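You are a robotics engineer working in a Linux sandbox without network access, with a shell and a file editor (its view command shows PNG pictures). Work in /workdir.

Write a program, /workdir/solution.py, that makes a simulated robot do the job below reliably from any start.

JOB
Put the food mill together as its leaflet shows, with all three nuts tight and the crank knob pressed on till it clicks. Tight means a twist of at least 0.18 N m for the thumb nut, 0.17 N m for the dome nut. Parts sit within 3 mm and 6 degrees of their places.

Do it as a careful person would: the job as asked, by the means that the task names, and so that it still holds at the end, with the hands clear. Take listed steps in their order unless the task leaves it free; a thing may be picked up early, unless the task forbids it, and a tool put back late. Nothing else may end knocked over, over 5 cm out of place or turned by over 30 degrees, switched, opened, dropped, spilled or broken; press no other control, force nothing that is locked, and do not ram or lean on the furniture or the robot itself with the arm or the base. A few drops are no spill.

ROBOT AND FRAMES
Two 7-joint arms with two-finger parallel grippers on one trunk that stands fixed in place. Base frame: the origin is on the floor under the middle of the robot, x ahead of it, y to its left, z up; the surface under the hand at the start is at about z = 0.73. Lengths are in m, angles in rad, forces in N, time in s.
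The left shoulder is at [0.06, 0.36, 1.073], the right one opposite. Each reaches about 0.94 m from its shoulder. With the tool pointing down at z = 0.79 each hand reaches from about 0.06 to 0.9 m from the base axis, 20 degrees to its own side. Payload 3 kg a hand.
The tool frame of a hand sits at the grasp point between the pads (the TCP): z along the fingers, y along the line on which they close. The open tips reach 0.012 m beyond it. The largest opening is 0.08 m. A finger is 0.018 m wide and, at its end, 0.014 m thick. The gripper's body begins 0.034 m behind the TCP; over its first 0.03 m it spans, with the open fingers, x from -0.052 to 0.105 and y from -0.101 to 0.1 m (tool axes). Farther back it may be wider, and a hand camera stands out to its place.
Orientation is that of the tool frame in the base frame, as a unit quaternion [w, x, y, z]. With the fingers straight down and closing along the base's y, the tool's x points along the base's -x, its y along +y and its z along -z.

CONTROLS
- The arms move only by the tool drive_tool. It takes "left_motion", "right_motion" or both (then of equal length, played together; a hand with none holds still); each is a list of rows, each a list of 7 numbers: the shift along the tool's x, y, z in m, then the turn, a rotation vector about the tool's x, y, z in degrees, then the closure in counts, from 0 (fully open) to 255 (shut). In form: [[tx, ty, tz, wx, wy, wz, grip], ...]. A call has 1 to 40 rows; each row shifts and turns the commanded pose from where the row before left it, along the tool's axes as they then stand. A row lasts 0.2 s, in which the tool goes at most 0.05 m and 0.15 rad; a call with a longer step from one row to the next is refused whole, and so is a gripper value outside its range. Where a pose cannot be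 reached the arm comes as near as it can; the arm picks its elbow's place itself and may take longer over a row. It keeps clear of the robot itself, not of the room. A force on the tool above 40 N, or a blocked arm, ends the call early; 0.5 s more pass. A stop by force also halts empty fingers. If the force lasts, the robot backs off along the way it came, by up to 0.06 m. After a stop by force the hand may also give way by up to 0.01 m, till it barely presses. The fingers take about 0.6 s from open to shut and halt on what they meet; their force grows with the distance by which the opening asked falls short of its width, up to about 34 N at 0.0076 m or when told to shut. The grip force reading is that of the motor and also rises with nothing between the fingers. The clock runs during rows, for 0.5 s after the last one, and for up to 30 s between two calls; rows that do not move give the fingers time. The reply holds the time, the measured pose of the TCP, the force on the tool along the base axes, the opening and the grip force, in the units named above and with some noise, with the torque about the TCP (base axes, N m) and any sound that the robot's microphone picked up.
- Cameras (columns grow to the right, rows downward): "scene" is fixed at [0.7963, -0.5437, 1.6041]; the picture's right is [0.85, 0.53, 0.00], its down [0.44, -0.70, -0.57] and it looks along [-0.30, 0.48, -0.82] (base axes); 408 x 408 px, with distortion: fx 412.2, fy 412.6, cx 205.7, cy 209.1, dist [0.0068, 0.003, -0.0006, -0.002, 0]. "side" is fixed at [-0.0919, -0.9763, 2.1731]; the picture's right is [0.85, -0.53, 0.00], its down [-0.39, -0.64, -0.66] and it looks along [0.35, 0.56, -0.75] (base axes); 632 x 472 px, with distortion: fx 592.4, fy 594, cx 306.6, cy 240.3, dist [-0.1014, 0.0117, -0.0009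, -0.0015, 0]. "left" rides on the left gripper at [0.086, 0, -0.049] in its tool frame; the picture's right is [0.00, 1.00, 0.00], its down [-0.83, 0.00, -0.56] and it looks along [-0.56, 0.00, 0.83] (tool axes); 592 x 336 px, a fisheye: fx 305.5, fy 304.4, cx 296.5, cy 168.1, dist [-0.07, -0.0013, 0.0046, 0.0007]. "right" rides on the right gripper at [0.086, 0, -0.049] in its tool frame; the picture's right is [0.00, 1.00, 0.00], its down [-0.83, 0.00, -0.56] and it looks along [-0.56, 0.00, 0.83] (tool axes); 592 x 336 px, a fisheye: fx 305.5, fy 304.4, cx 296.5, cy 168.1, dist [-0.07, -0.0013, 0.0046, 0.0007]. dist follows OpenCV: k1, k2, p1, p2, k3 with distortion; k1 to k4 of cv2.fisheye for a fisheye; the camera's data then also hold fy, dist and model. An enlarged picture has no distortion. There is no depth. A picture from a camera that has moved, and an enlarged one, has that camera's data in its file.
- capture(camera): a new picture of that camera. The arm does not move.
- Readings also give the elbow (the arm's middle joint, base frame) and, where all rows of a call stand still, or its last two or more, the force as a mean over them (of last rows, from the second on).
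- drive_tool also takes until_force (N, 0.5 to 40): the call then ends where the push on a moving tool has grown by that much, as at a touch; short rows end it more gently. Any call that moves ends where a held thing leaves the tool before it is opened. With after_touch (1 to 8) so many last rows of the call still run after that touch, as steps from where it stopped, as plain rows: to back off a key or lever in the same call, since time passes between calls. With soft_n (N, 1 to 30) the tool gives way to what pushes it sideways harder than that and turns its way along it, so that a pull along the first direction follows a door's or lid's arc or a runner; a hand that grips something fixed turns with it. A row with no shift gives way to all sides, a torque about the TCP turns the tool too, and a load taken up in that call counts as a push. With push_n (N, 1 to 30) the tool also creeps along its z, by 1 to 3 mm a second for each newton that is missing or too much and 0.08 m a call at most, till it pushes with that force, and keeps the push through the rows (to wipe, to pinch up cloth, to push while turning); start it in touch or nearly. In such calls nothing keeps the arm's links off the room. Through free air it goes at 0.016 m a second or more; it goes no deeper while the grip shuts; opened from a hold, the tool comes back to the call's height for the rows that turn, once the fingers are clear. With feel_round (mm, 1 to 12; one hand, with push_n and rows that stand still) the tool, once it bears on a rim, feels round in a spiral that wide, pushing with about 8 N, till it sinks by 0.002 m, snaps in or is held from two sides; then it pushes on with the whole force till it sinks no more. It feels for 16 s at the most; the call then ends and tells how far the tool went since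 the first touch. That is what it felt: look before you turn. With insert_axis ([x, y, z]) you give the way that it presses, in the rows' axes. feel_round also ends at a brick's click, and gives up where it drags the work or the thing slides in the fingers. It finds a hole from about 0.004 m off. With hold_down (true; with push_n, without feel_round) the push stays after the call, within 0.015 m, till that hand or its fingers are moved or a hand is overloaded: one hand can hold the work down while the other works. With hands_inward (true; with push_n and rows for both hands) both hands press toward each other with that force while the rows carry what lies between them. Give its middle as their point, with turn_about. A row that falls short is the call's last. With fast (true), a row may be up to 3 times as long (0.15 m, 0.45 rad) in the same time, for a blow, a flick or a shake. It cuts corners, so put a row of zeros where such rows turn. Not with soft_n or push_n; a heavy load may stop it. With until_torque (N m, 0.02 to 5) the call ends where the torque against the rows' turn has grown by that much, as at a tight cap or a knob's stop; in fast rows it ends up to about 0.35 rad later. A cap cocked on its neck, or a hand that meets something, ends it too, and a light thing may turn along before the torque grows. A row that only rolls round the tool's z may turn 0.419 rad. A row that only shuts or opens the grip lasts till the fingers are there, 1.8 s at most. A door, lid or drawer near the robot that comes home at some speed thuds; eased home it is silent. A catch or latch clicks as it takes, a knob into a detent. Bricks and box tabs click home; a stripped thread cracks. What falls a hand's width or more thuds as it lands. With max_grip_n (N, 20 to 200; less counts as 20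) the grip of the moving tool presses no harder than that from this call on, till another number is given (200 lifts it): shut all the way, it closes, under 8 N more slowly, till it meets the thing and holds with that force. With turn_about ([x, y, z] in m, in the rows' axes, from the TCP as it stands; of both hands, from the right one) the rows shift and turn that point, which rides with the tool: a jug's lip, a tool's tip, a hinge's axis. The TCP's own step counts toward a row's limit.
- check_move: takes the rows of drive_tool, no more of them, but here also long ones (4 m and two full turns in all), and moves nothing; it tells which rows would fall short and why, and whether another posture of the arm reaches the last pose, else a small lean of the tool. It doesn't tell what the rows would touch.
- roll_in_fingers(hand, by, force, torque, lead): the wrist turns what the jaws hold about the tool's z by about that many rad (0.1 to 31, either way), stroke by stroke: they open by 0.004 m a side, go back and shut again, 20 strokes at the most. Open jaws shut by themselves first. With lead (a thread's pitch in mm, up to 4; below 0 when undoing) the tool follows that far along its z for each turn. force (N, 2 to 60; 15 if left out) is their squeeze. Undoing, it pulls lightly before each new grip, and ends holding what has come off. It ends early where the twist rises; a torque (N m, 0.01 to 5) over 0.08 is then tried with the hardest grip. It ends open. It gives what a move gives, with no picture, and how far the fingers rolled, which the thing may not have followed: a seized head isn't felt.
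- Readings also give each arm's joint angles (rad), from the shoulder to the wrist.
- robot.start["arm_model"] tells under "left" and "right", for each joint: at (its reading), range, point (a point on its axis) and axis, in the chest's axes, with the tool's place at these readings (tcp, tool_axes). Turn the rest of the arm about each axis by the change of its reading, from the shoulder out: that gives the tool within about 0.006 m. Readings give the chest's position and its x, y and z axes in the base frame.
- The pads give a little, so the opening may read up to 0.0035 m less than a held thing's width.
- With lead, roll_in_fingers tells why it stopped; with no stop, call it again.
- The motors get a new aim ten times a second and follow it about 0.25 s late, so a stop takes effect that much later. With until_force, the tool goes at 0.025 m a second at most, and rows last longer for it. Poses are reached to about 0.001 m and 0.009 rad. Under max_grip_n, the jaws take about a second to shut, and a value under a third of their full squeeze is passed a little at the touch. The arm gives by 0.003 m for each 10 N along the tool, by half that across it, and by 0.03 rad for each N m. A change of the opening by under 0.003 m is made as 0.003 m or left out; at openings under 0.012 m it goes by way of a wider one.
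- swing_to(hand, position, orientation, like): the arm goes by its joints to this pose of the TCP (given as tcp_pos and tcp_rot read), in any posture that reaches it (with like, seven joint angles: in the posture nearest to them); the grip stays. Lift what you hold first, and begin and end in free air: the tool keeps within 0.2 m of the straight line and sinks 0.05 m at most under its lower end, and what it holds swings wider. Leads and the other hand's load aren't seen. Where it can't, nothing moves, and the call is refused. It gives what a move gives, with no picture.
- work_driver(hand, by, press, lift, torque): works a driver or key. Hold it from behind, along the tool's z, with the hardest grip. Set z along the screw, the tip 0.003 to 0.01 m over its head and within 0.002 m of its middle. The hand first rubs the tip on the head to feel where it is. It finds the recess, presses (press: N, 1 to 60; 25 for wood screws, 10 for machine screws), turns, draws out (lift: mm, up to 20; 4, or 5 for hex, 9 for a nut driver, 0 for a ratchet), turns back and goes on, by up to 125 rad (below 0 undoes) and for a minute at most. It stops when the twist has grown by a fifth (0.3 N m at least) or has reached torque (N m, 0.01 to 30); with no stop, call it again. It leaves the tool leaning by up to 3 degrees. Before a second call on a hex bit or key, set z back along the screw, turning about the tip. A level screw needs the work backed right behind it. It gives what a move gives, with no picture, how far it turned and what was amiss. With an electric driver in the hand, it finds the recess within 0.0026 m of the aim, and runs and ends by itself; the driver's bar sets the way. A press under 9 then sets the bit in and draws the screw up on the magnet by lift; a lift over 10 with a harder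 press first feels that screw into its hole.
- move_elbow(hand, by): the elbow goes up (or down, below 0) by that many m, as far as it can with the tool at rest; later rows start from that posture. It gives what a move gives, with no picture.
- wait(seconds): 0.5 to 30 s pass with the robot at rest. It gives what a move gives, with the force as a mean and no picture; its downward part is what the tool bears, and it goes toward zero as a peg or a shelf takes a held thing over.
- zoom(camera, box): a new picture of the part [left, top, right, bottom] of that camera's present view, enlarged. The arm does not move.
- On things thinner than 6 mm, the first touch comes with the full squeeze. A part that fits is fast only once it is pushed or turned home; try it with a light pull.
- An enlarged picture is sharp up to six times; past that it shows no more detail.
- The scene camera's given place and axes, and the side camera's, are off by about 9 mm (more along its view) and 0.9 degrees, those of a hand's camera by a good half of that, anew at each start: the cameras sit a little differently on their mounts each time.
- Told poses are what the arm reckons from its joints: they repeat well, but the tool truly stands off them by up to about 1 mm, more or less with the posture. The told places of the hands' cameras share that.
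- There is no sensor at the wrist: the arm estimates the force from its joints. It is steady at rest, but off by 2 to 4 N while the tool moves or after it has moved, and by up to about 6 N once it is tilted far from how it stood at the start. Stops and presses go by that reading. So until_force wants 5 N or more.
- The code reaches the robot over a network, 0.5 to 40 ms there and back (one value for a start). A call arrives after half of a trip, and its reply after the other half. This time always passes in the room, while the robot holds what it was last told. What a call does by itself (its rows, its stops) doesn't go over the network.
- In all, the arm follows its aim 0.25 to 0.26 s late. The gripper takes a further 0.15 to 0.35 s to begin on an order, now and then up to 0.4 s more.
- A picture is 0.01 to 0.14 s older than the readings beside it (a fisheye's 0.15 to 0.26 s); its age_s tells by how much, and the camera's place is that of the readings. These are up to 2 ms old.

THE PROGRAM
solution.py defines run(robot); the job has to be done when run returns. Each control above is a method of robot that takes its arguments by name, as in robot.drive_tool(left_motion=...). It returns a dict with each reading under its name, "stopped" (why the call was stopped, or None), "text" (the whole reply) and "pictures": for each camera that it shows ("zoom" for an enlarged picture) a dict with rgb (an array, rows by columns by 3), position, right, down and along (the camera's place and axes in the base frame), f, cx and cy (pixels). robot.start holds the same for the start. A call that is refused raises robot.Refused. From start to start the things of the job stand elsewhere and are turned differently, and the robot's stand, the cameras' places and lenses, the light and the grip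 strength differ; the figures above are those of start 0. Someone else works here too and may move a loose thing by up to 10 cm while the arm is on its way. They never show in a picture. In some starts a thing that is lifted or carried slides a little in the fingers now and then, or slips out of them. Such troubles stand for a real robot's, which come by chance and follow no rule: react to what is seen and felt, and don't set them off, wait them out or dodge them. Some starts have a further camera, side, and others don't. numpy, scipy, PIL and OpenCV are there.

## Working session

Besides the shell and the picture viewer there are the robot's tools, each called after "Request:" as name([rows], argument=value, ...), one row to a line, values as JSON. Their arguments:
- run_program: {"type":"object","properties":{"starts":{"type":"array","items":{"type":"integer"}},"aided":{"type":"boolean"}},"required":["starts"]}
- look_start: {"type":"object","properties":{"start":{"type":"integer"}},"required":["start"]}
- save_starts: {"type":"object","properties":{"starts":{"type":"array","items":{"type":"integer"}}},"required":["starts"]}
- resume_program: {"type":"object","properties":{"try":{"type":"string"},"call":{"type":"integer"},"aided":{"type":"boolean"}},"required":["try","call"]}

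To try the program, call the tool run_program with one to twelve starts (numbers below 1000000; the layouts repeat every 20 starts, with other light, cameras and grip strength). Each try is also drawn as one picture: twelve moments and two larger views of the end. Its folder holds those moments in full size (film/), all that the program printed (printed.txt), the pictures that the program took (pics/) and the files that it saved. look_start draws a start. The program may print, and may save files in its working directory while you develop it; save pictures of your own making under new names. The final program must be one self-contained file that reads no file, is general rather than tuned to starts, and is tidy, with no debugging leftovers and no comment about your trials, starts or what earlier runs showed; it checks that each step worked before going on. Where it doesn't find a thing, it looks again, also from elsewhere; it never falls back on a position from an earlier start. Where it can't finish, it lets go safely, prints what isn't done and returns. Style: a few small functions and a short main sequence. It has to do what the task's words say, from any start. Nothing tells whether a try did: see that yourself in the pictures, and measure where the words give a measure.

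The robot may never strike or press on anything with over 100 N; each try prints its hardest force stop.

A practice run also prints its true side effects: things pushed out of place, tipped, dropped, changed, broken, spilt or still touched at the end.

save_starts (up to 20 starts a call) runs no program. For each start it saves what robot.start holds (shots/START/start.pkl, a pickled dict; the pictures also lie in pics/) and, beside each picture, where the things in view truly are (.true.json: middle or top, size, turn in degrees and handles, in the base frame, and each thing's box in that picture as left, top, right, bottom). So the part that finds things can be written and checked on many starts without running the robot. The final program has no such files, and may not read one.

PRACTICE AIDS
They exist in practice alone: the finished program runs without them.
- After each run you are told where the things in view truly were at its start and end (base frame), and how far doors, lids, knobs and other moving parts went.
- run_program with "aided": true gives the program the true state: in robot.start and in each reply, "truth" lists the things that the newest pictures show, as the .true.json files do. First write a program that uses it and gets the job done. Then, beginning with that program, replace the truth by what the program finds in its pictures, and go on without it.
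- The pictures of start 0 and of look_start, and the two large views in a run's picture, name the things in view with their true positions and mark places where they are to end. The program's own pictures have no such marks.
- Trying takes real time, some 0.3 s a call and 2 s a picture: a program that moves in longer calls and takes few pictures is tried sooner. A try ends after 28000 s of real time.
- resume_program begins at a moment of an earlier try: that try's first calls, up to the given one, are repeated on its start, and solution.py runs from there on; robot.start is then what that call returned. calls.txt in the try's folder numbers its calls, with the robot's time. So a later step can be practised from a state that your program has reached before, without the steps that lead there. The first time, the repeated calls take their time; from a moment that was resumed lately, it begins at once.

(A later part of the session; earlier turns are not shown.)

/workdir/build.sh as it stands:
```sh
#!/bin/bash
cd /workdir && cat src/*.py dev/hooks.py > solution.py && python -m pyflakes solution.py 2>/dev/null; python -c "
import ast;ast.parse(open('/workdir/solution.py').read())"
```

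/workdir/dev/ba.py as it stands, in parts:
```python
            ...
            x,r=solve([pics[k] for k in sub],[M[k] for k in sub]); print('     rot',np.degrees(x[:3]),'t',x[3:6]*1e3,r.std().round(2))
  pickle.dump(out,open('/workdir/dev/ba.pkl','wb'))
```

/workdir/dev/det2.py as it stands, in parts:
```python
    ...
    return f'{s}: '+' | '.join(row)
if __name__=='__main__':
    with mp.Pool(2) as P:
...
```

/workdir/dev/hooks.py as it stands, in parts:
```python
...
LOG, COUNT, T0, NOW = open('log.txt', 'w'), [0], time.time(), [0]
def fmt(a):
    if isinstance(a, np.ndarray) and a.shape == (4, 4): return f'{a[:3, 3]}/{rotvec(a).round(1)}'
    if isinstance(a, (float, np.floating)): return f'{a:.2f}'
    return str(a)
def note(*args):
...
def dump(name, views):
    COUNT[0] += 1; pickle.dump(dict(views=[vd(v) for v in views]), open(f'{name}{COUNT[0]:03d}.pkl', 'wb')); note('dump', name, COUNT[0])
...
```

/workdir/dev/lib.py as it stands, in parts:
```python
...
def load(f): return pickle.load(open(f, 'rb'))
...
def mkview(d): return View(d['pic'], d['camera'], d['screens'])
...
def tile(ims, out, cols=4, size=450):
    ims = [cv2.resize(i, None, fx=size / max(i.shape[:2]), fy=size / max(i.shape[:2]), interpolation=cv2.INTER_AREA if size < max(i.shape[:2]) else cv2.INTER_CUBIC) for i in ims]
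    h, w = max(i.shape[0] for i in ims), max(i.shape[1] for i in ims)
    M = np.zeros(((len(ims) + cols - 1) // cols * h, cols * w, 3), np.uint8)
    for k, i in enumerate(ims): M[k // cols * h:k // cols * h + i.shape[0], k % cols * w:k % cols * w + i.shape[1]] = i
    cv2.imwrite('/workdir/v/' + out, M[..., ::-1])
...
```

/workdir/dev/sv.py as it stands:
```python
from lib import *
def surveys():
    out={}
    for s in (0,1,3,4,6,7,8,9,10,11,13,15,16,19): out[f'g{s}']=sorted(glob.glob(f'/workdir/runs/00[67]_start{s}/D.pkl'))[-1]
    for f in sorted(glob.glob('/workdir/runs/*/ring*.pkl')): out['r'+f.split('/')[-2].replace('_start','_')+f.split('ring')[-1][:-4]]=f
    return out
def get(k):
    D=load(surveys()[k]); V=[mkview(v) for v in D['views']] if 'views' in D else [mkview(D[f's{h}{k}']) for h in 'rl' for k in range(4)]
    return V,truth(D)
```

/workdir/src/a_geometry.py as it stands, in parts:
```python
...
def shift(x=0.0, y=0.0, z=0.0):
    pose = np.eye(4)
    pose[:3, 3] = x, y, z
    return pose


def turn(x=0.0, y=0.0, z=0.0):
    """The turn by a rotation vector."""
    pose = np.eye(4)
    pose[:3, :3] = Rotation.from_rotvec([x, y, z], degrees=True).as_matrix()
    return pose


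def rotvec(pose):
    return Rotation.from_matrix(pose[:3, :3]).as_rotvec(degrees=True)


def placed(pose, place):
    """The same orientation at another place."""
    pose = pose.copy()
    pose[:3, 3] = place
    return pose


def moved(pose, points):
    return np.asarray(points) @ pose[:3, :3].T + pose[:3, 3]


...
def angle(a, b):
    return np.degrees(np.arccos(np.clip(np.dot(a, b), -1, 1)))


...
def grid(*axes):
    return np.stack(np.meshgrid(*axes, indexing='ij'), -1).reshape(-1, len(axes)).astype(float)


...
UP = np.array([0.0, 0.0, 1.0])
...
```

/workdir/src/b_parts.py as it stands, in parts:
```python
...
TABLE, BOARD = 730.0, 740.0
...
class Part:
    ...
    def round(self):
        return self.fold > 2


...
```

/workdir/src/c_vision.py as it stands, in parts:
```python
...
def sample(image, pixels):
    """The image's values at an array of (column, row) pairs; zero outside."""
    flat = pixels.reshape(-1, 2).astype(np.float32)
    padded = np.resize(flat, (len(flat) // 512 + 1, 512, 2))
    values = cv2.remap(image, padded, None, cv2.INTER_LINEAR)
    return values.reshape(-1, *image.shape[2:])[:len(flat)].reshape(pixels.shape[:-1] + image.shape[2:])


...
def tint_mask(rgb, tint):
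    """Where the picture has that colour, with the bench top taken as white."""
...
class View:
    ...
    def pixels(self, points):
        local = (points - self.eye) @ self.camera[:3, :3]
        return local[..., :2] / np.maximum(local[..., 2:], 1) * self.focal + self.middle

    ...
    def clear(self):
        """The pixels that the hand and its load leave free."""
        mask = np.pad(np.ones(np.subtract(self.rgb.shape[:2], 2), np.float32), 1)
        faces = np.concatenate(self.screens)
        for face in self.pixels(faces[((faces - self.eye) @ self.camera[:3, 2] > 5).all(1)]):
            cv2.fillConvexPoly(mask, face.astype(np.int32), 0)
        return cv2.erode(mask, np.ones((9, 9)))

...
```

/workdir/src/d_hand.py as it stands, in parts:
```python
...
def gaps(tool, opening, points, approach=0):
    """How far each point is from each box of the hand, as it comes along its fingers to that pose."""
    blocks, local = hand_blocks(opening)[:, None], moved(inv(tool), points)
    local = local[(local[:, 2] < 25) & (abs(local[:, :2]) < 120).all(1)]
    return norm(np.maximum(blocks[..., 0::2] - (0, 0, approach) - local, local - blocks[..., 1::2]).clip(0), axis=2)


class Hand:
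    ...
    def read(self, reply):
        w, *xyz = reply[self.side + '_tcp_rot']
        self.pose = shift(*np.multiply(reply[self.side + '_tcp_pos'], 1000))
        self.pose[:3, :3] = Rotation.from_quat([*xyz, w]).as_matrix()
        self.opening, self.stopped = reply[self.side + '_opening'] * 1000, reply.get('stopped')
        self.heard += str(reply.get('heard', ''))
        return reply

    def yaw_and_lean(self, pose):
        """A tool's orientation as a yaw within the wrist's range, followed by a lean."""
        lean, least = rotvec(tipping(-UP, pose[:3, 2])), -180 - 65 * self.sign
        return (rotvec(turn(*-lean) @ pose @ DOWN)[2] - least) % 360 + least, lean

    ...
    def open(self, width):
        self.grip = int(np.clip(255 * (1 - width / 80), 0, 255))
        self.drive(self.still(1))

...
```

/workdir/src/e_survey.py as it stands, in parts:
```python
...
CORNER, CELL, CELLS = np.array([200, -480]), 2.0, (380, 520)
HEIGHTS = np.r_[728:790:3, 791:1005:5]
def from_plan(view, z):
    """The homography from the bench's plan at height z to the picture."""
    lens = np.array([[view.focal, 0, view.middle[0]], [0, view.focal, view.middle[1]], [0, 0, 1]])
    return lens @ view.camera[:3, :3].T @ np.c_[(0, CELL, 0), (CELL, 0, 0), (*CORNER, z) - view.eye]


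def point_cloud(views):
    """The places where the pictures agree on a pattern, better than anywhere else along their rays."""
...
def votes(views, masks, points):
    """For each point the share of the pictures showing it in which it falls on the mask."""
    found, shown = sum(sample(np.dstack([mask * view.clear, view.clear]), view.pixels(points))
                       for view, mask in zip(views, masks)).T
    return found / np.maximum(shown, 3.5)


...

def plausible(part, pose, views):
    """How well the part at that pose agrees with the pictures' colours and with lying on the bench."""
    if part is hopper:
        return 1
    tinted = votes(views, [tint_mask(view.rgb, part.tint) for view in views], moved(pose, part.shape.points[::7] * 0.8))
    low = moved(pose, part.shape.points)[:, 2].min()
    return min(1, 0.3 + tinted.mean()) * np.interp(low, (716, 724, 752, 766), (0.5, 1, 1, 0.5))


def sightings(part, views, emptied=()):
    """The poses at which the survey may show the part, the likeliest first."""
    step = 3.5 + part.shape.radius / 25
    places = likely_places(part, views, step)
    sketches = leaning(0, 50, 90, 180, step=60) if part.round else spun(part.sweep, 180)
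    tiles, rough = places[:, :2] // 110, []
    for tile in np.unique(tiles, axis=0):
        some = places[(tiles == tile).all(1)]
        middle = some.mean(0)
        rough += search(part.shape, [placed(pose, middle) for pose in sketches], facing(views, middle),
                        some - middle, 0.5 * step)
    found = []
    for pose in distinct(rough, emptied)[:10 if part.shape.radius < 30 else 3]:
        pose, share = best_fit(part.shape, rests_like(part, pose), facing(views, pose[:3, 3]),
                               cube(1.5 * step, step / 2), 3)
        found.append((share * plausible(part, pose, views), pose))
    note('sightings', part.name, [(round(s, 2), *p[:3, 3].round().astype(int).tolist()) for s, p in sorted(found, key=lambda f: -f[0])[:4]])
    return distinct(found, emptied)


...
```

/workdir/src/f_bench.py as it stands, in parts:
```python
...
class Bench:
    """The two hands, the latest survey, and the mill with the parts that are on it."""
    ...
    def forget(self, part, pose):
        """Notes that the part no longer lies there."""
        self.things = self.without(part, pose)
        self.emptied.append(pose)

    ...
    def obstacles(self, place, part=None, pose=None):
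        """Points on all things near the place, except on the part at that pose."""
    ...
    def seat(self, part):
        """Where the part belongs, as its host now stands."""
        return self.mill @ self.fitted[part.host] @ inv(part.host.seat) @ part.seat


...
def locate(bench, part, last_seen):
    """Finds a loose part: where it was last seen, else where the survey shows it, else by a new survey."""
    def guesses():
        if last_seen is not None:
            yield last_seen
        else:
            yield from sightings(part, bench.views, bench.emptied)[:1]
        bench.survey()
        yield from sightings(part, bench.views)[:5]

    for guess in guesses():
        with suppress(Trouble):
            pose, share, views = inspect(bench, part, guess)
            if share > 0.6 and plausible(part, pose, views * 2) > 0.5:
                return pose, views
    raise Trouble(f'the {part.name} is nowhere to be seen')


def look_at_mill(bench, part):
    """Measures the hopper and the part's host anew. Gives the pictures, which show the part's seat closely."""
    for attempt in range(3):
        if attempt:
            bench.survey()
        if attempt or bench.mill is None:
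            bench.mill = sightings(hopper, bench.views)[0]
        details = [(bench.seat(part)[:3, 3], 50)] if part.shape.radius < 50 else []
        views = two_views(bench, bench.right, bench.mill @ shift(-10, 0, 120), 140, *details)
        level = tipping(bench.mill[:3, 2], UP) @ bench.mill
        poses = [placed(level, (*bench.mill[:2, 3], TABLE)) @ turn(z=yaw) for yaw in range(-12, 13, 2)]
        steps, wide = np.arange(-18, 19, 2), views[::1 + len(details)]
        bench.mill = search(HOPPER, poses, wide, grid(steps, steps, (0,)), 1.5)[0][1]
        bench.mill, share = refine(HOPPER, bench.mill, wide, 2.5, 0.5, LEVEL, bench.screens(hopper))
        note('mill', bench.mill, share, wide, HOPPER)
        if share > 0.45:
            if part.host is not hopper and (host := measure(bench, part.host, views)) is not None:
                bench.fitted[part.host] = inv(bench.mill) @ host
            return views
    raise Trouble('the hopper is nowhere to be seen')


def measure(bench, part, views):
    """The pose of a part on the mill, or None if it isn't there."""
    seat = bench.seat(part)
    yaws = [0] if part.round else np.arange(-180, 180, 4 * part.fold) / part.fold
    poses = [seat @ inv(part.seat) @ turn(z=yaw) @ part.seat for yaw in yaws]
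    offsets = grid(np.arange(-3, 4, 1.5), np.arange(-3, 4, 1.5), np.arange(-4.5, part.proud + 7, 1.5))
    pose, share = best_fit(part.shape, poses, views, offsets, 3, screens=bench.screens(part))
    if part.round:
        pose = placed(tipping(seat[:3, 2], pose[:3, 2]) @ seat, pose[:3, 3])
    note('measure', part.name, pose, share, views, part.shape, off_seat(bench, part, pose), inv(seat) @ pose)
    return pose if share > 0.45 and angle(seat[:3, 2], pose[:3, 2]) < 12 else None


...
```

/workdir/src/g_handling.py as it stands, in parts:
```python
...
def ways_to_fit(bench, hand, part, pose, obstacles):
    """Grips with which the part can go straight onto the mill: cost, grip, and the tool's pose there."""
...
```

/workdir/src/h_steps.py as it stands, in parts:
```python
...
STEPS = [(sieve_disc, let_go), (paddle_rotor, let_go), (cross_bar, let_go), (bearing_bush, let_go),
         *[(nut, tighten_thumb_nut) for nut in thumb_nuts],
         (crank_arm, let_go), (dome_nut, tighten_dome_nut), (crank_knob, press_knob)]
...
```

View /workdir/runs/017_start16/n009.jpg

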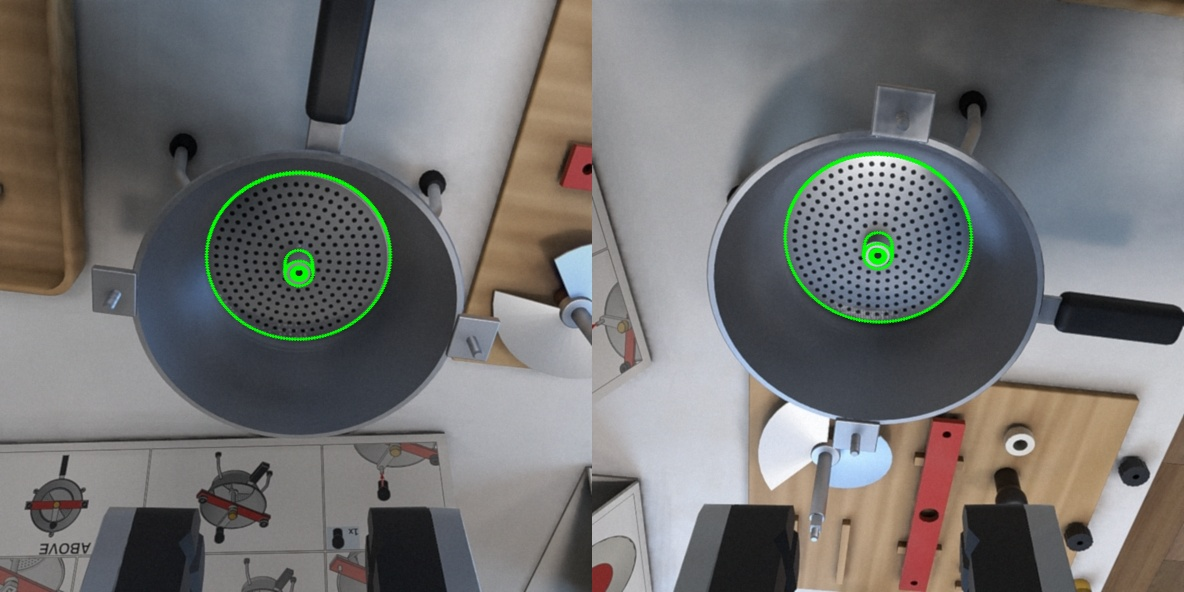

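View /workdir/runs/017_start16/n003.jpg

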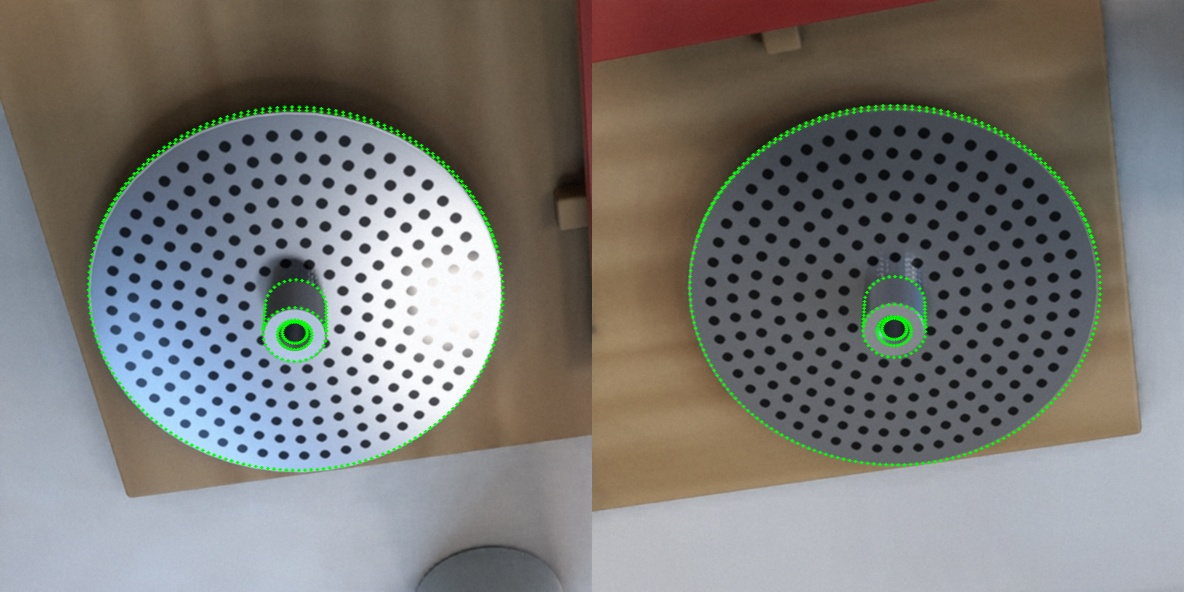

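```bash
cd /workdir && cat > dev/ed.py <<'EOF'
def sub(f, a, b, n=1):
    f='/workdir/src/'+f if not f.startswith('/') else f
    s=open(f).read(); assert s.count(a)>=1, (f,a); s=s.replace(a,b) if n==0 else s.replace(a,b,n); open(f,'w').write(s)
def between(f, a, b, new):
    f='/workdir/src/'+f
    s=open(f).read(); i=s.index(a); j=s.index(b,i) if b else len(s); open(f,'w').write(s[:i]+new+s[j:])
EOF
python - <<'EOF'
import sys; sys.path.insert(0,'/workdir/dev')
from ed import *
between('e_survey.py','def plausible','def sightings','''def tinted(part, pose, views):
    """How well the pictures have the part's colour at that pose."""
    masks = [tint_mask(view.rgb, part.tint) for view in views]
    return min(1, 0.3 + votes(views, masks, moved(pose, part.shape.points[::7] * 0.8)).mean())


def plausible(part, pose, views):
    """How well the part at that pose agrees with the pictures' colours and with lying on the bench."""
    low = moved(pose, part.shape.points)[:, 2].min()
    return 1 if part is hopper else tinted(part, pose, views) * np.interp(low, (716, 724, 752, 766), (0.5, 1, 1, 0.5))


''')
sub('e_survey.py',"[(round(s, 2), *p","[(round(float(s), 2), *p")
sub('f_bench.py',"plausible(part, pose, views * 2) > 0.5","tinted(part, pose, views * 2) > 0.5")
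sub('f_bench.py',"""    note('measure', part.name""","""    if part is sieve_disc:  # the mirroring wall blurs its height, but lying level it can only be on the ledge
        pose = placed(seat if angle(UP, pose[:3, 2]) < 5 else pose, (*pose[:2, 3], seat[2, 3]))
    note('measure', part.name""")
sub('f_bench.py',"details = [(bench.seat(part)[:3, 3], 50)] if part.shape.radius < 50 else []","details = [(bench.seat(part)[:3, 3], np.clip(part.shape.radius + 12, 45, 75))]")
sub('f_bench.py',"views[::1 + len(details)]","views[::2]")
sub('/workdir/dev/hooks.py',"    return str(a)","    if isinstance(a, tuple): return '(' + ' '.join(map(fmt, a)) + ')'\n    return str(a)")
EOF
./build.sh
```

```text
(no output)
```

Request:
run_program(starts=[16])

```text
start 16: the program ran to its end; ended at 679 s after 245 calls; force stops 0; side effects: none; picture: runs/018_start16/film.png
truly, at the start (base frame, m): mill hopper middle [0.617, -0.28, 0.799], turned -91.0 degrees; sieve disc middle [0.675, 0.075, 0.757], turned 90.0 degrees; paddle rotor middle [0.675, -0.075, 0.797], turned -90.0 degrees; cross bar middle [0.575, 0.0, 0.751], turned -90.0 degrees; bearing bush middle [0.511, -0.097, 0.747], turned 50.0 degrees; crank arm middle [0.507, 0.142, 0.76], turned -111.0 degrees; thumb nut middle [0.426, 0.019, 0.747], turned -165.0 degrees; thumb nut middle [0.394, -0.063, 0.737], turned 76.0 degrees; dome nut middle [0.394, 0.116, 0.738], turned -53.0 degrees; crank knob middle [0.51, -0.045, 0.761], turned 90.0 degrees; shaker beaker middle [0.63, 0.22, 0.796], turned -90.0 degrees; sealing ring middle [0.527, 0.225, 0.75], turned 90.0 degrees; shaker lid middle [0.527, 0.318, 0.766], turned 90.0 degrees; mixing wheel middle [0.442, 0.225, 0.754], turned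 90.0 degrees; drying board middle [0.487, 0.27, 0.739], turned -90.0 degrees; mill parts board middle [0.58, 0.0, 0.744], turned -90.0 degrees
truly, at the end (base frame, m): mill hopper middle [0.617, -0.28, 0.799], turned -91.0 degrees; sieve disc middle [0.653, -0.281, 0.787], turned 88.0 degrees; paddle rotor middle [0.654, -0.281, 0.835], turned -90.0 degrees; cross bar middle [0.653, -0.28, 0.856], turned -91.0 degrees; bearing bush middle [0.511, -0.097, 0.747], turned 50.0 degrees; crank arm middle [0.507, 0.142, 0.76], turned -111.0 degrees; thumb nut middle [0.426, 0.019, 0.747], turned -165.0 degrees; thumb nut middle [0.394, -0.063, 0.737], turned 76.0 degrees; dome nut middle [0.394, 0.116, 0.738], turned -53.0 degrees; crank knob middle [0.513, -0.035, 0.761], turned 91.0 degrees; goat cheese round middle [0.417, 0.523, 0.748], turned 90.0 degrees; goat cheese round middle [0.417, 0.589, 0.748], turned 90.0 degrees; goat cheese round middle [0.417, 0.655, 0.748], turned 90.0 degrees; lamb patty middle [0.517, 0.557, 0.747], turned 90.0 degrees; tea towel middle [0.538, -0.579, 0.759], its own corners [[0.688, -0.533, 0.737], [0.55, -0.557, 0.737], [0.418, -0.653, 0.748], [0.509, -0.592, 0.788]], 19% lying open; spout cap middle [0.442, 0.31, 0.748], turned 90.0 degrees
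Trouble: the fingers met something on the way to the bearing bush.
Trouble: the fingers met something on the way to the bearing bush.
Trouble: the fingers met something on the way to the bearing bush.
Trouble: the fingers met something on the way to the bearing bush.
Trouble: the fingers met something on the way to the bearing bush.
Trouble: the fingers met something on the way to the bearing bush.
Trouble: the fingers met something on the way to the bearing bush.
Giving up: the bearing bush could not be fitted. Not fitted: bearing bush, thumb nut, thumb nut, crank arm, dome nut, crank knob
```

```bash
cd /workdir; head -60 runs/018_start16/log.txt | cut -c1-230
```

```text
[55] dump ring 1
[55] sightings hopper [(0.83, 653, -280, 733), (0.34, 198, -298, 719), (0.32, 678, 74, 713)]
[93] mill [ 654.35 -281.14  730.61]/[ 0.  -0.  -0.9] 0.82 #2
[93] sightings sieve disc [(0.94, 675, 74, 753), (0.5, 654, -282, 760), (0.21, 419, 16, 737)]
[125] inspect sieve disc [676.26  75.49 752.56]/[  0.    0.2 -28.3] 0.81 tilt 0.16 #3
[125] plan fit right 7.40 7.11 0 (31.67 [0.08 0.14 0.  ]) (29.07 [ 0. -0.  0.]) 0
[153] pregrasp sieve disc [676.1   75.63 751.93]/[  0.2   0.2 -28.2] 0.92 [-0.15  0.14 -0.63] [-0.06 -0.   -0.68] #4
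[158] at grasp [-0.01  0.11 -0.07]/[-0. -0. -0.]
[162] in hand sieve disc [676.06  75.36 780.84]/[  0.1  -0.4 -28.3] 0.85 [0.75 0.18 1.09]/[ 0.3 -0.4 -0. ] 17.50 #5
[168] in hand sieve disc [ 653.1  -281.1   870.39]/[ -0.1   0.1 -30.9] 0.90 [0.03 0.04 0.05]/[-0.  0.  0.] 17.50 #6
[168] hover [ 653.62 -280.72  730.21]/[ 0.  -0.  -0.9] 0.81 [-0.74  0.4  -0.4 ]/[-0. -0.  0.] #7
[173] disc let go [ 0.71 -0.11 16.08]/[-0.1  0.1 -0. ]
[185] mill [ 654.37 -281.13  730.59]/[ 0.  -0.  -0.9] 0.69 #8
[185] measure sieve disc [ 654.59 -281.21  781.59]/[ 0.  -0.  -0.9] 0.73 [ 0.22 -0.07 -0.  ] [ 0.22 -0.07 -0.  ]/[ 0. -0. -0.] #9
[185] sightings paddle rotor [(0.87, 675, -76, 797), (0.2, 612, -76, 797), (0.17, 424, 19, 770)]
[215] inspect paddle rotor [676.51 -74.85 795.42]/[-0.2 -0.2 89.1] 0.93 tilt 0.22 #10
[215] plan fit right 31.91 27.62 5 (89.11 [-5.01 -0.14  0.  ]) (89.06 [-5.    0.08  0.  ]) 0
[249] pregrasp paddle rotor [676.3  -74.92 795.37]/[-0.3 -0.2 89.1] 0.91 [-0.21 -0.06 -0.05] [-0.46  0.72 -2.02] #11
[255] at grasp [-0.29  0.2   0.41]/[-0.2  0.  -0.2]
[259] in hand paddle rotor [676.17 -74.2  822.95]/[-0.3 -0.4 88.5] 0.91 [-1.19  0.17  2.13]/[-0.1 -0.   0.1] 11.80 #12
[263] in hand paddle rotor [ 655.29 -281.71  907.15]/[ 0.1 -0.2 88.9] 0.91 [ 0.21 -0.01  0.02]/[-0.  -0.2  0.2] 11.80 #13
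[263] hover [ 653.89 -280.4   730.26]/[ 0. -0. -1.] 0.86 [-0.49  0.73 -0.32]/[-0. -0. -0.] #14
[271] down [ 0.52  0.12 -1.34]/[-0.1  0.1  0.3]
[271] in hand paddle rotor [ 654.51 -280.76  831.44]/[-0.3  0.1 89.1] 0.88 [ 0.02 -0.03 -0.19]/[-0.   0.1  0.3] 11.80 #15
[271] off [ 0.45  0.08 -1.15] [ 0.45  0.08 -1.15]/[-0.1  0.3  0.1]
[284] mill [ 654.3  -281.26  730.6 ]/[ 0. -0. -1.] 0.76 #16
[284] measure sieve disc [ 653.98 -281.71  781.6 ]/[ 0. -0. -1.] 0.58 [-0.32 -0.45  0.  ] [-0.32 -0.45  0.  ]/[-0.  0.  0.] #17
[284] measure paddle rotor [ 654.84 -282.08  834.44]/[-0.2 -0.1 89.1] 0.85 [-0.36 -0.87  1.84] [-0.36 -0.87  1.84]/[-0.2  0.   0.1] #18
[284] sightings cross bar [(0.86, 575, -1, 757), (0.43, 574, 104, 758), (0.34, 577, -31, 743)]
[304] inspect cross bar [576.22   0.35 755.63]/[-0.6 -0.3 89.9] 0.87 tilt 0.57 #19
[304] plan fit right 41.25 34.53 10 (89.88 [-10.15  -0.54   0.  ]) (89.00 [-10.     0.17   0.  ]) 0
[312] pregrasp cross bar [576.05   0.2  755.31]/[-0.5 -0.3 89.9] 0.95 [-0.17 -0.15 -0.32] [-0.04  0.24 -1.29] #20
[318] at grasp [0.11 0.13 0.62]/[-0.2  0.2  0.1]
[321] in hand cross bar [575.63   0.01 783.53]/[ 0.2  0.4 89.7] 0.97 [ 0.51 -0.08  1.08]/[-1.4 -0.  -0.1] 27.50 #21
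[326] in hand cross bar [ 654.99 -281.24  913.63]/[ 0.7  0.  89. ] 0.98 [ 0.31 -0.11 -0.39]/[-0.4 -0.5  0.1] 27.50 #22
[326] hover [ 653.68 -280.4   730.17]/[-0.  -0.  -0.5] 0.95 [-0.64  0.85 -0.44]/[-0.   0.   0.5] #23
[334] down [0.74 0.28 0.45]/[-0.3  0.1 -0.1]
[335] in hand cross bar [ 654.05 -280.51  859.81]/[ 0.  -0.1 88.9] 0.93 [-0.01 -0.02  0.13]/[-0.2 -0.2 -0.1] 27.20 #24
[335] off [0.75 0.26 0.21] [0.75 0.26 0.21]/[-0.1 -0.1 -0.1]
[348] mill [ 654.33 -281.2   730.59]/[ 0. -0. -1.] 0.71 #25
[348] measure cross bar [ 654.82 -280.34  860.64]/[-1.3 -1.2 88.9] 0.92 [ 0.87 -0.47  1.04] [ 0.87 -0.47  1.04]/[-1.6  0.1 -0.1] #26
[348] sightings bearing bush [(0.81, 514, -97, 754), (0.59, 520, 169, 747), (0.5, 829, 83, 760), (0.46, 410, 64, 750)]
[388] inspect bearing bush [512.03 -96.59 749.41]/[  0.2   0.5 -48.9] 0.98 tilt 0.54 #27
[388] spot 160.88 [ 344.35 -364.01  761.01]/[ -69.7 -120.7  -28.1]
[388] plan lay right 265.04 217.71 48 25 (56.32 [-39.5   27.03   0.  ]) (-60.00 [38.11 22.    0.  ]) 0
[411] pregrasp bearing bush [511.74 -96.73 749.46]/[-0.   0.4 13. ] 1.00 [-0.29 -0.14  0.05] [-0.31 -0.26 -1.72] #28
[412] stopped right [535.  -63.1 797.1]/[  63.6 -119.    27.2] stopped in row 2 (right hand): the force on the tool changed by as much as was asked; the 
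[413] stopped right [535.2 -62.7 796.9]/[  63.9 -118.8   27. ] stopped in row 3 (right hand): the force on the tool changed by as much as was asked; the 
[413] at grasp [  1.81  -0.07 -49.88]/[-0.4 -0.  -0.4]
[413] TROUBLE the fingers met something on the way to the bearing bush
[430] inspect bearing bush [512.04 -96.78 749.28]/[  0.2   0.5 -45.2] 0.98 tilt 0.51 #29
[430] spot 132.73 [ 344.53 -364.34  760.67]/[ -70.6 -122.3  -27.1]
[430] plan lay right 270.04 223.04 42 25 (60.01 [-35.99  21.39   0.  ]) (-60.00 [36.37 21.    0.  ]) 0
[451] pregrasp bearing bush [511.77 -96.88 749.26]/[ -0.2   0.2 -51.8] 1.00 [-0.27 -0.1  -0.02] [-0.18 -0.09 -1.03] #30
[456] stopped right [516.5 -89.7 766.8]/[  70.9 -122.7   26.5] stopped in row 12 (right hand): the force on the tool changed by as much as was asked; the
[456] at grasp [ 0.24 -0.36 -5.64]/[ 0.2 -0.4  0.1]
[456] TROUBLE the fingers met something on the way to the bearing bush
[472] inspect bearing bush [512.17 -96.87 749.02]/[  0.1   0.5 -29.9] 0.99 tilt 0.50 #31
[472] spot 132.73 [ 344.53 -364.33  760.67]/[ -70.6 -122.3  -27.1]
[472] plan lay right 271.89 224.89 42 25 (60.31 [-36.21  21.28   0.  ]) (-60.00 [36.37 21.    0.  ]) 0
```

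```bash
cd /workdir && cat >> dev/hooks.py <<'EOF'
PARTS = [hopper] + [p for p, _ in STEPS]
_plan = plan
def plan(bench, part, pose):
    COUNT[0] += 1; t = time.process_time()
    pickle.dump(dict(things=bench.things.astype('f4'), boards=bench.boards.astype('f4'), mill=bench.mill, fitted={PARTS.index(p): v for p, v in bench.fitted.items()}, part=PARTS.index(part), pose=pose), open(f'plan{COUNT[0]:03d}.pkl', 'wb'))
    try: return _plan(bench, part, pose)
    finally: note('planned', COUNT[0], time.process_time() - t)
EOF
cat > dev/pl.py <<'EOF'
from lib import *
import pickle
def note(*a): print(*[(f'{x[:3,3]}/{rotvec(x).round(1)}' if isinstance(x,np.ndarray) and x.shape==(4,4) else x) for x in a])
import lib; lib.note=note; lib.dump=lambda *a: None
PARTS=[hopper]+[p for p,_ in STEPS]
class Fake:
    start=dict(left_tcp_pos=[.33,.5,1.1],right_tcp_pos=[.33,-.5,1.1],left_tcp_rot=[0,0,1,0],right_tcp_rot=[0,0,1,0],left_opening=.08,right_opening=.08)
    def check_move(self,**k): return dict(text='')
def bench_from(f):
    D=load(f); b=Bench(Fake()); b.things,b.boards,b.mill=D['things'].astype(float),D['boards'].astype(float),D['mill']; b.fitted={PARTS[i]:v for i,v in D['fitted'].items()}
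    return b,PARTS[D['part']],D['pose']
def bench_ring(f):
    b=Bench(Fake()); b.views=[mkview(v) for v in load(f)['views']]; b.emptied=[]
    floor = grid(np.arange(210, 830, 4), np.arange(-440, 560, 4), (BOARD,))
    b.boards = floor[votes(b.views, [tint_mask(view.rgb, 'wood') for view in b.views], floor) > 0.7]
    cloud = point_cloud(b.views); on_board = cKDTree(b.boards[:, :2]).query(cloud[:, :2])[0] < 6
    b.things = cloud[cloud[:, 2] > np.where(on_board, BOARD, TABLE) + 5.5]; return b
def plan_map(b,out,marks=(),pts=None):
    im=np.full((1300,2000,3),255,np.uint8); P=lambda p:(int((560-p[1])*2),int((850-p[0])*2))
    for p in b.boards: cv2.circle(im,P(p),4,(170,210,235),-1)
    pts=b.things if pts is None else pts; pts=pts[np.argsort(pts[:,2])]
    col=cv2.applyColorMap(np.clip((pts[:,2]-730)/150*255,0,255).astype(np.uint8),cv2.COLORMAP_TURBO)[:,0]
    for p,c in zip(pts,col): cv2.circle(im,P(p),2,c.tolist(),-1)
    for p in marks: cv2.drawMarker(im,P(p),(0,0,0),cv2.MARKER_CROSS,14,1)
    cv2.imwrite('/workdir/v/'+out,cv2.resize(im,None,fx=.6,fy=.6,interpolation=cv2.INTER_AREA))
EOF
cat > dev/t1.py <<'EOF'
from pl import *
b=bench_ring('/workdir/runs/018_start16/ring001.pkl'); b.mill=shift(654.33,-281.2,730.59)@turn(z=-1)
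b.fitted.update({p:p.seat for p in (sieve_disc,paddle_rotor,cross_bar)})
b.forget(sieve_disc,shift(676.2,75.5,752)); b.forget(paddle_rotor,shift(676.5,-75,795.4)@turn(z=89)); b.forget(cross_bar,shift(576.2,0.3,755.6)@turn(z=90))
pose=shift(512,-96.6,749.4); ob=b.obstacles(pose[:3,3],bearing_bush,pose); plan_map(b,'map.png',[pose[:3,3]],ob)
for c,g,goal in sorted(ways_to_fit(b,b.right,bearing_bush,pose,ob),key=lambda o:o[0])[:3]:
    print(c,g.cost,b.right.yaw_and_lean(g.tool),g.tool[:3,3]); G=gaps(g.tool,34,ob,50); print((G<np.array([3]*6+[10]*5)[:,None]).sum(1))
EOF
cd dev && python t1.py
```

```text
453.0269603479677 452.74077493667403 (np.float64(-59.99999999999999), array([-0., -0.,  0.])) [512.  -96.6 764.5]
[ 21  22  18  13  15  20 296  52   7  32 280]
453.20458952538036 452.74077493667403 (np.float64(-59.99999999999999), array([-0., -0.,  0.])) [512.  -96.6 764.5]
[ 21  22  18  13  15  20 296  52   7  32 280]
453.7769603479677 452.74077493667403 (np.float64(-59.99999999999999), array([-0., -0.,  0.])) [512.  -96.6 764.5]
[ 21  22  18  13  15  20 296  52   7  32 280]
```

View /workdir/v/map.png

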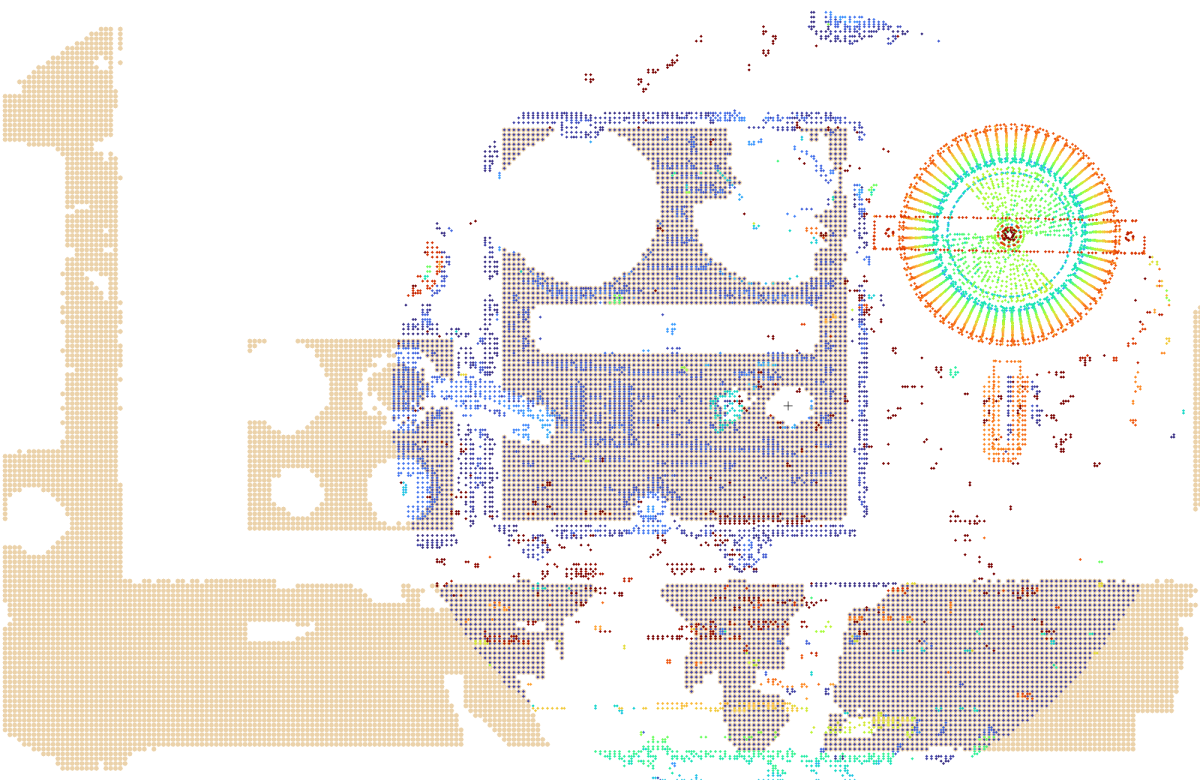

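```bash
cd /workdir/dev && cat > t2.py <<'EOF'
from pl import *
V=[mkview(v) for v in load('/workdir/runs/018_start16/ring001.pkl')['views']]
tile([v.rgb for v in V],'ring.png',5,390)
EOF
python t2.py; ls ../runs/*/ring*.pkl | head -40
```

```text
../runs/008_start11/ring.pkl
../runs/008_start3/ring.pkl
../runs/016_start16/ring001.pkl
../runs/016_start2/ring001.pkl
../runs/017_start16/ring001.pkl
../runs/017_start16/ring011.pkl
../runs/017_start16/ring016.pkl
../runs/017_start16/ring021.pkl
../runs/017_start16/ring026.pkl
../runs/017_start16/ring031.pkl
../runs/017_start16/ring036.pkl
../runs/018_start16/ring001.pkl
```

View /workdir/v/ring.png

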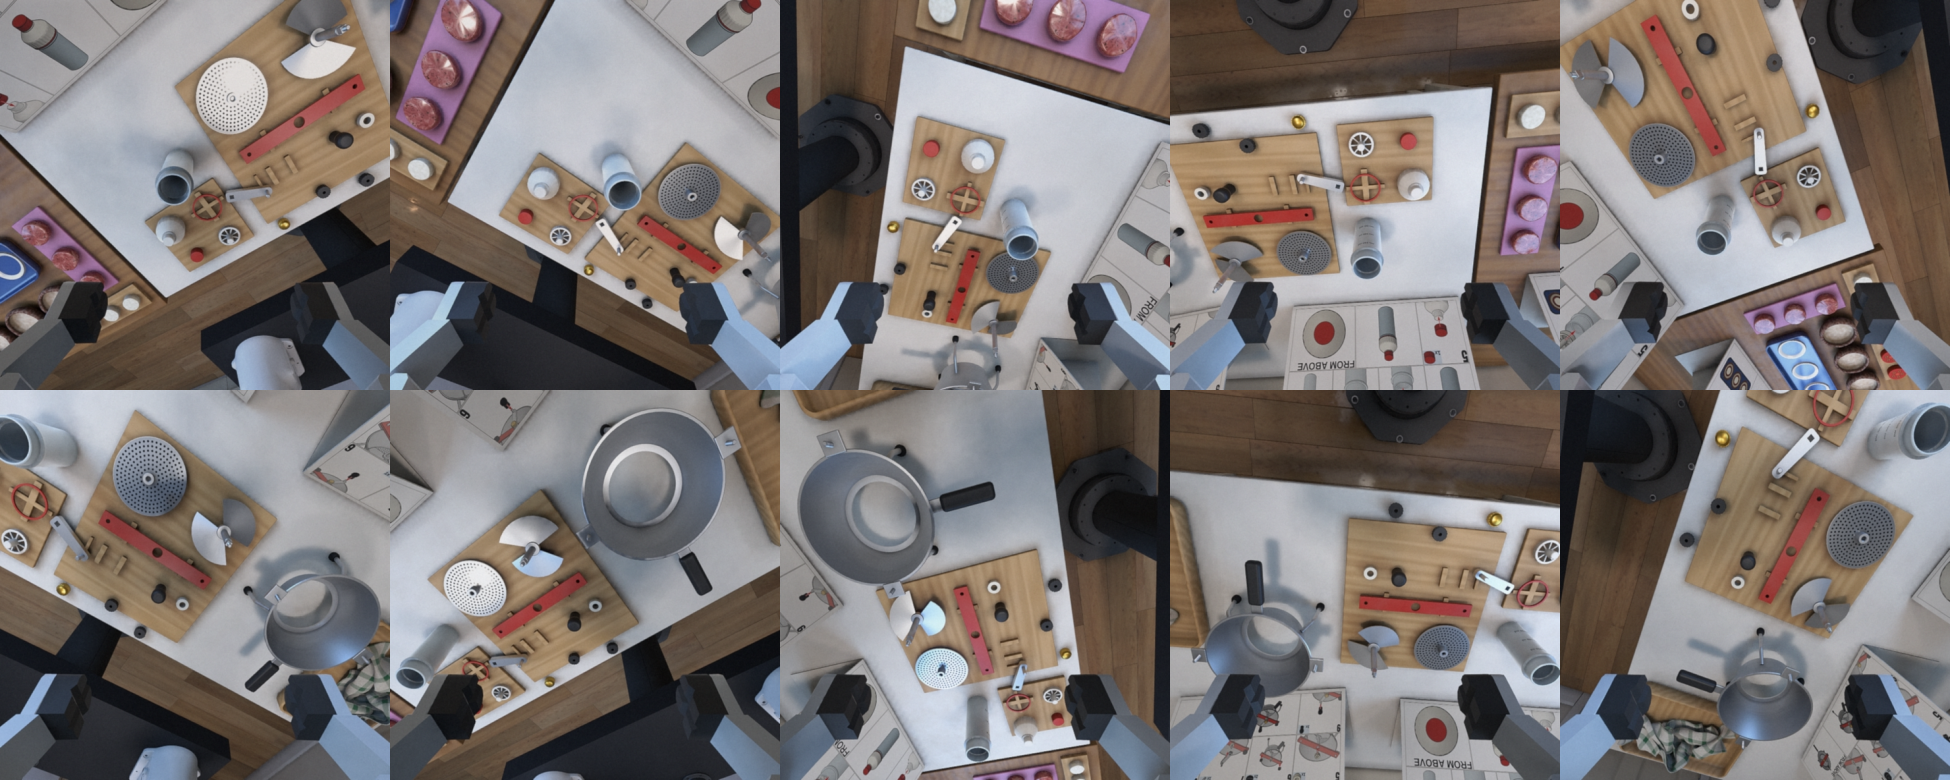

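```bash
cd /workdir/dev && cat > t3.py <<'EOF'
from pl import *
import sv
def cloud2(views):
    layers = []
    for view in views:
        grey = cv2.GaussianBlur(np.log(view.rgb.mean(2, dtype=np.float32) + 15), (0, 0), 1.2)
        detail = grey - cv2.GaussianBlur(grey, (0, 0), 3.5)
        detail /= np.sqrt(cv2.GaussianBlur(detail ** 2, (0, 0), 3) + 0.015 ** 2)
        layers.append(np.dstack([detail, detail ** 2, np.ones_like(detail)]) * view.clear[..., None])
    scores = []
    for z in HEIGHTS:
        total, squares, count = cv2.split(sum(
            cv2.warpPerspective(layer, from_plan(view, z), CELLS[::-1], flags=cv2.INTER_LINEAR | cv2.WARP_INVERSE_MAP)
            for view, layer in zip(views, layers)))
        scores.append(cv2.GaussianBlur((total ** 2 - squares) / np.maximum(count * (count - 1), 12), (0, 0), 1.5))
    scores = np.array(scores)
    k, i, j = np.nonzero(scores > 0.2)
    points = np.c_[CORNER + CELL * np.c_[i, j], HEIGHTS[k]]
    rivals = np.array([sample(np.max([cv2.warpPerspective(score, from_plan(view, z), view.rgb.shape[1::-1])
                                      for score, z in zip(scores, HEIGHTS)], 0), view.pixels(points)) for view in views])
    seen=np.array([sample(v.clear,v.pixels(points)) for v in views])
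    wood=np.array([sample(cv2.erode(tint_mask(v.rgb,'wood'),np.ones((7,7)))*v.clear,v.pixels(points)) for v in views])
    return dict(p=points,s=scores[k,i,j],rivals=rivals,seen=seen,wood=wood)
for name,f in (('a','018_start16/ring001'),('b','016_start2/ring001'),('c','008_start11/ring'),('d','008_start3/ring')):
    V=[mkview(v) for v in load(f'/workdir/runs/{f}.pkl')['views']]; t=time.time()
    pickle.dump(cloud2(V),open(f'/tmp/cloud_{name}.pkl','wb')); print(len(V),time.time()-t)
EOF
python t3.py
cat > t4.py <<'EOF'
from pl import *
def pic(pts,title):
    im=np.full((760,1040,3),255,np.uint8); P=lambda p:(int((560-p[1])),int((960-p[0])))
    pts=pts[np.argsort(pts[:,2])]
    col=cv2.applyColorMap(np.clip((pts[:,2]-730)/150*255,0,255).astype(np.uint8),cv2.COLORMAP_TURBO)[:,0]
    for p,c in zip(pts,col): cv2.circle(im,P(p),2,c.tolist(),-1)
    cv2.putText(im,title,(10,30),0,1,(0,0,0),2); return im[:640,:,::-1].copy()
if __name__=='__main__':
  ims=[]
  for n in 'abcd':
    C=load(f'/tmp/cloud_{n}.pkl'); p,s,r,seen,wood=C['p'],C['s'],C['rivals'],C['seen']>.5,C['wood']>.5
    base=(((s>0.9*r)&seen).sum(0)>=0.75*seen.sum(0))&(s>.25)&(p[:,2]>748)
    m=base&(seen.sum(0)>=4)&((wood.sum(0)==0)|(p[:,2]<765))
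    q=p[m]; k=cKDTree(q).query_ball_point(q,8,return_length=True); q=q[k>=10]
    ims+=[pic(p[base],n+' base'),pic(q,n+' filtered')]
  tile(ims,'map.png',2,800)
EOF
python t4.py
```

```text
10 5.495917081832886
10 5.5715172290802
10 6.113964796066284
10 6.937340974807739
```

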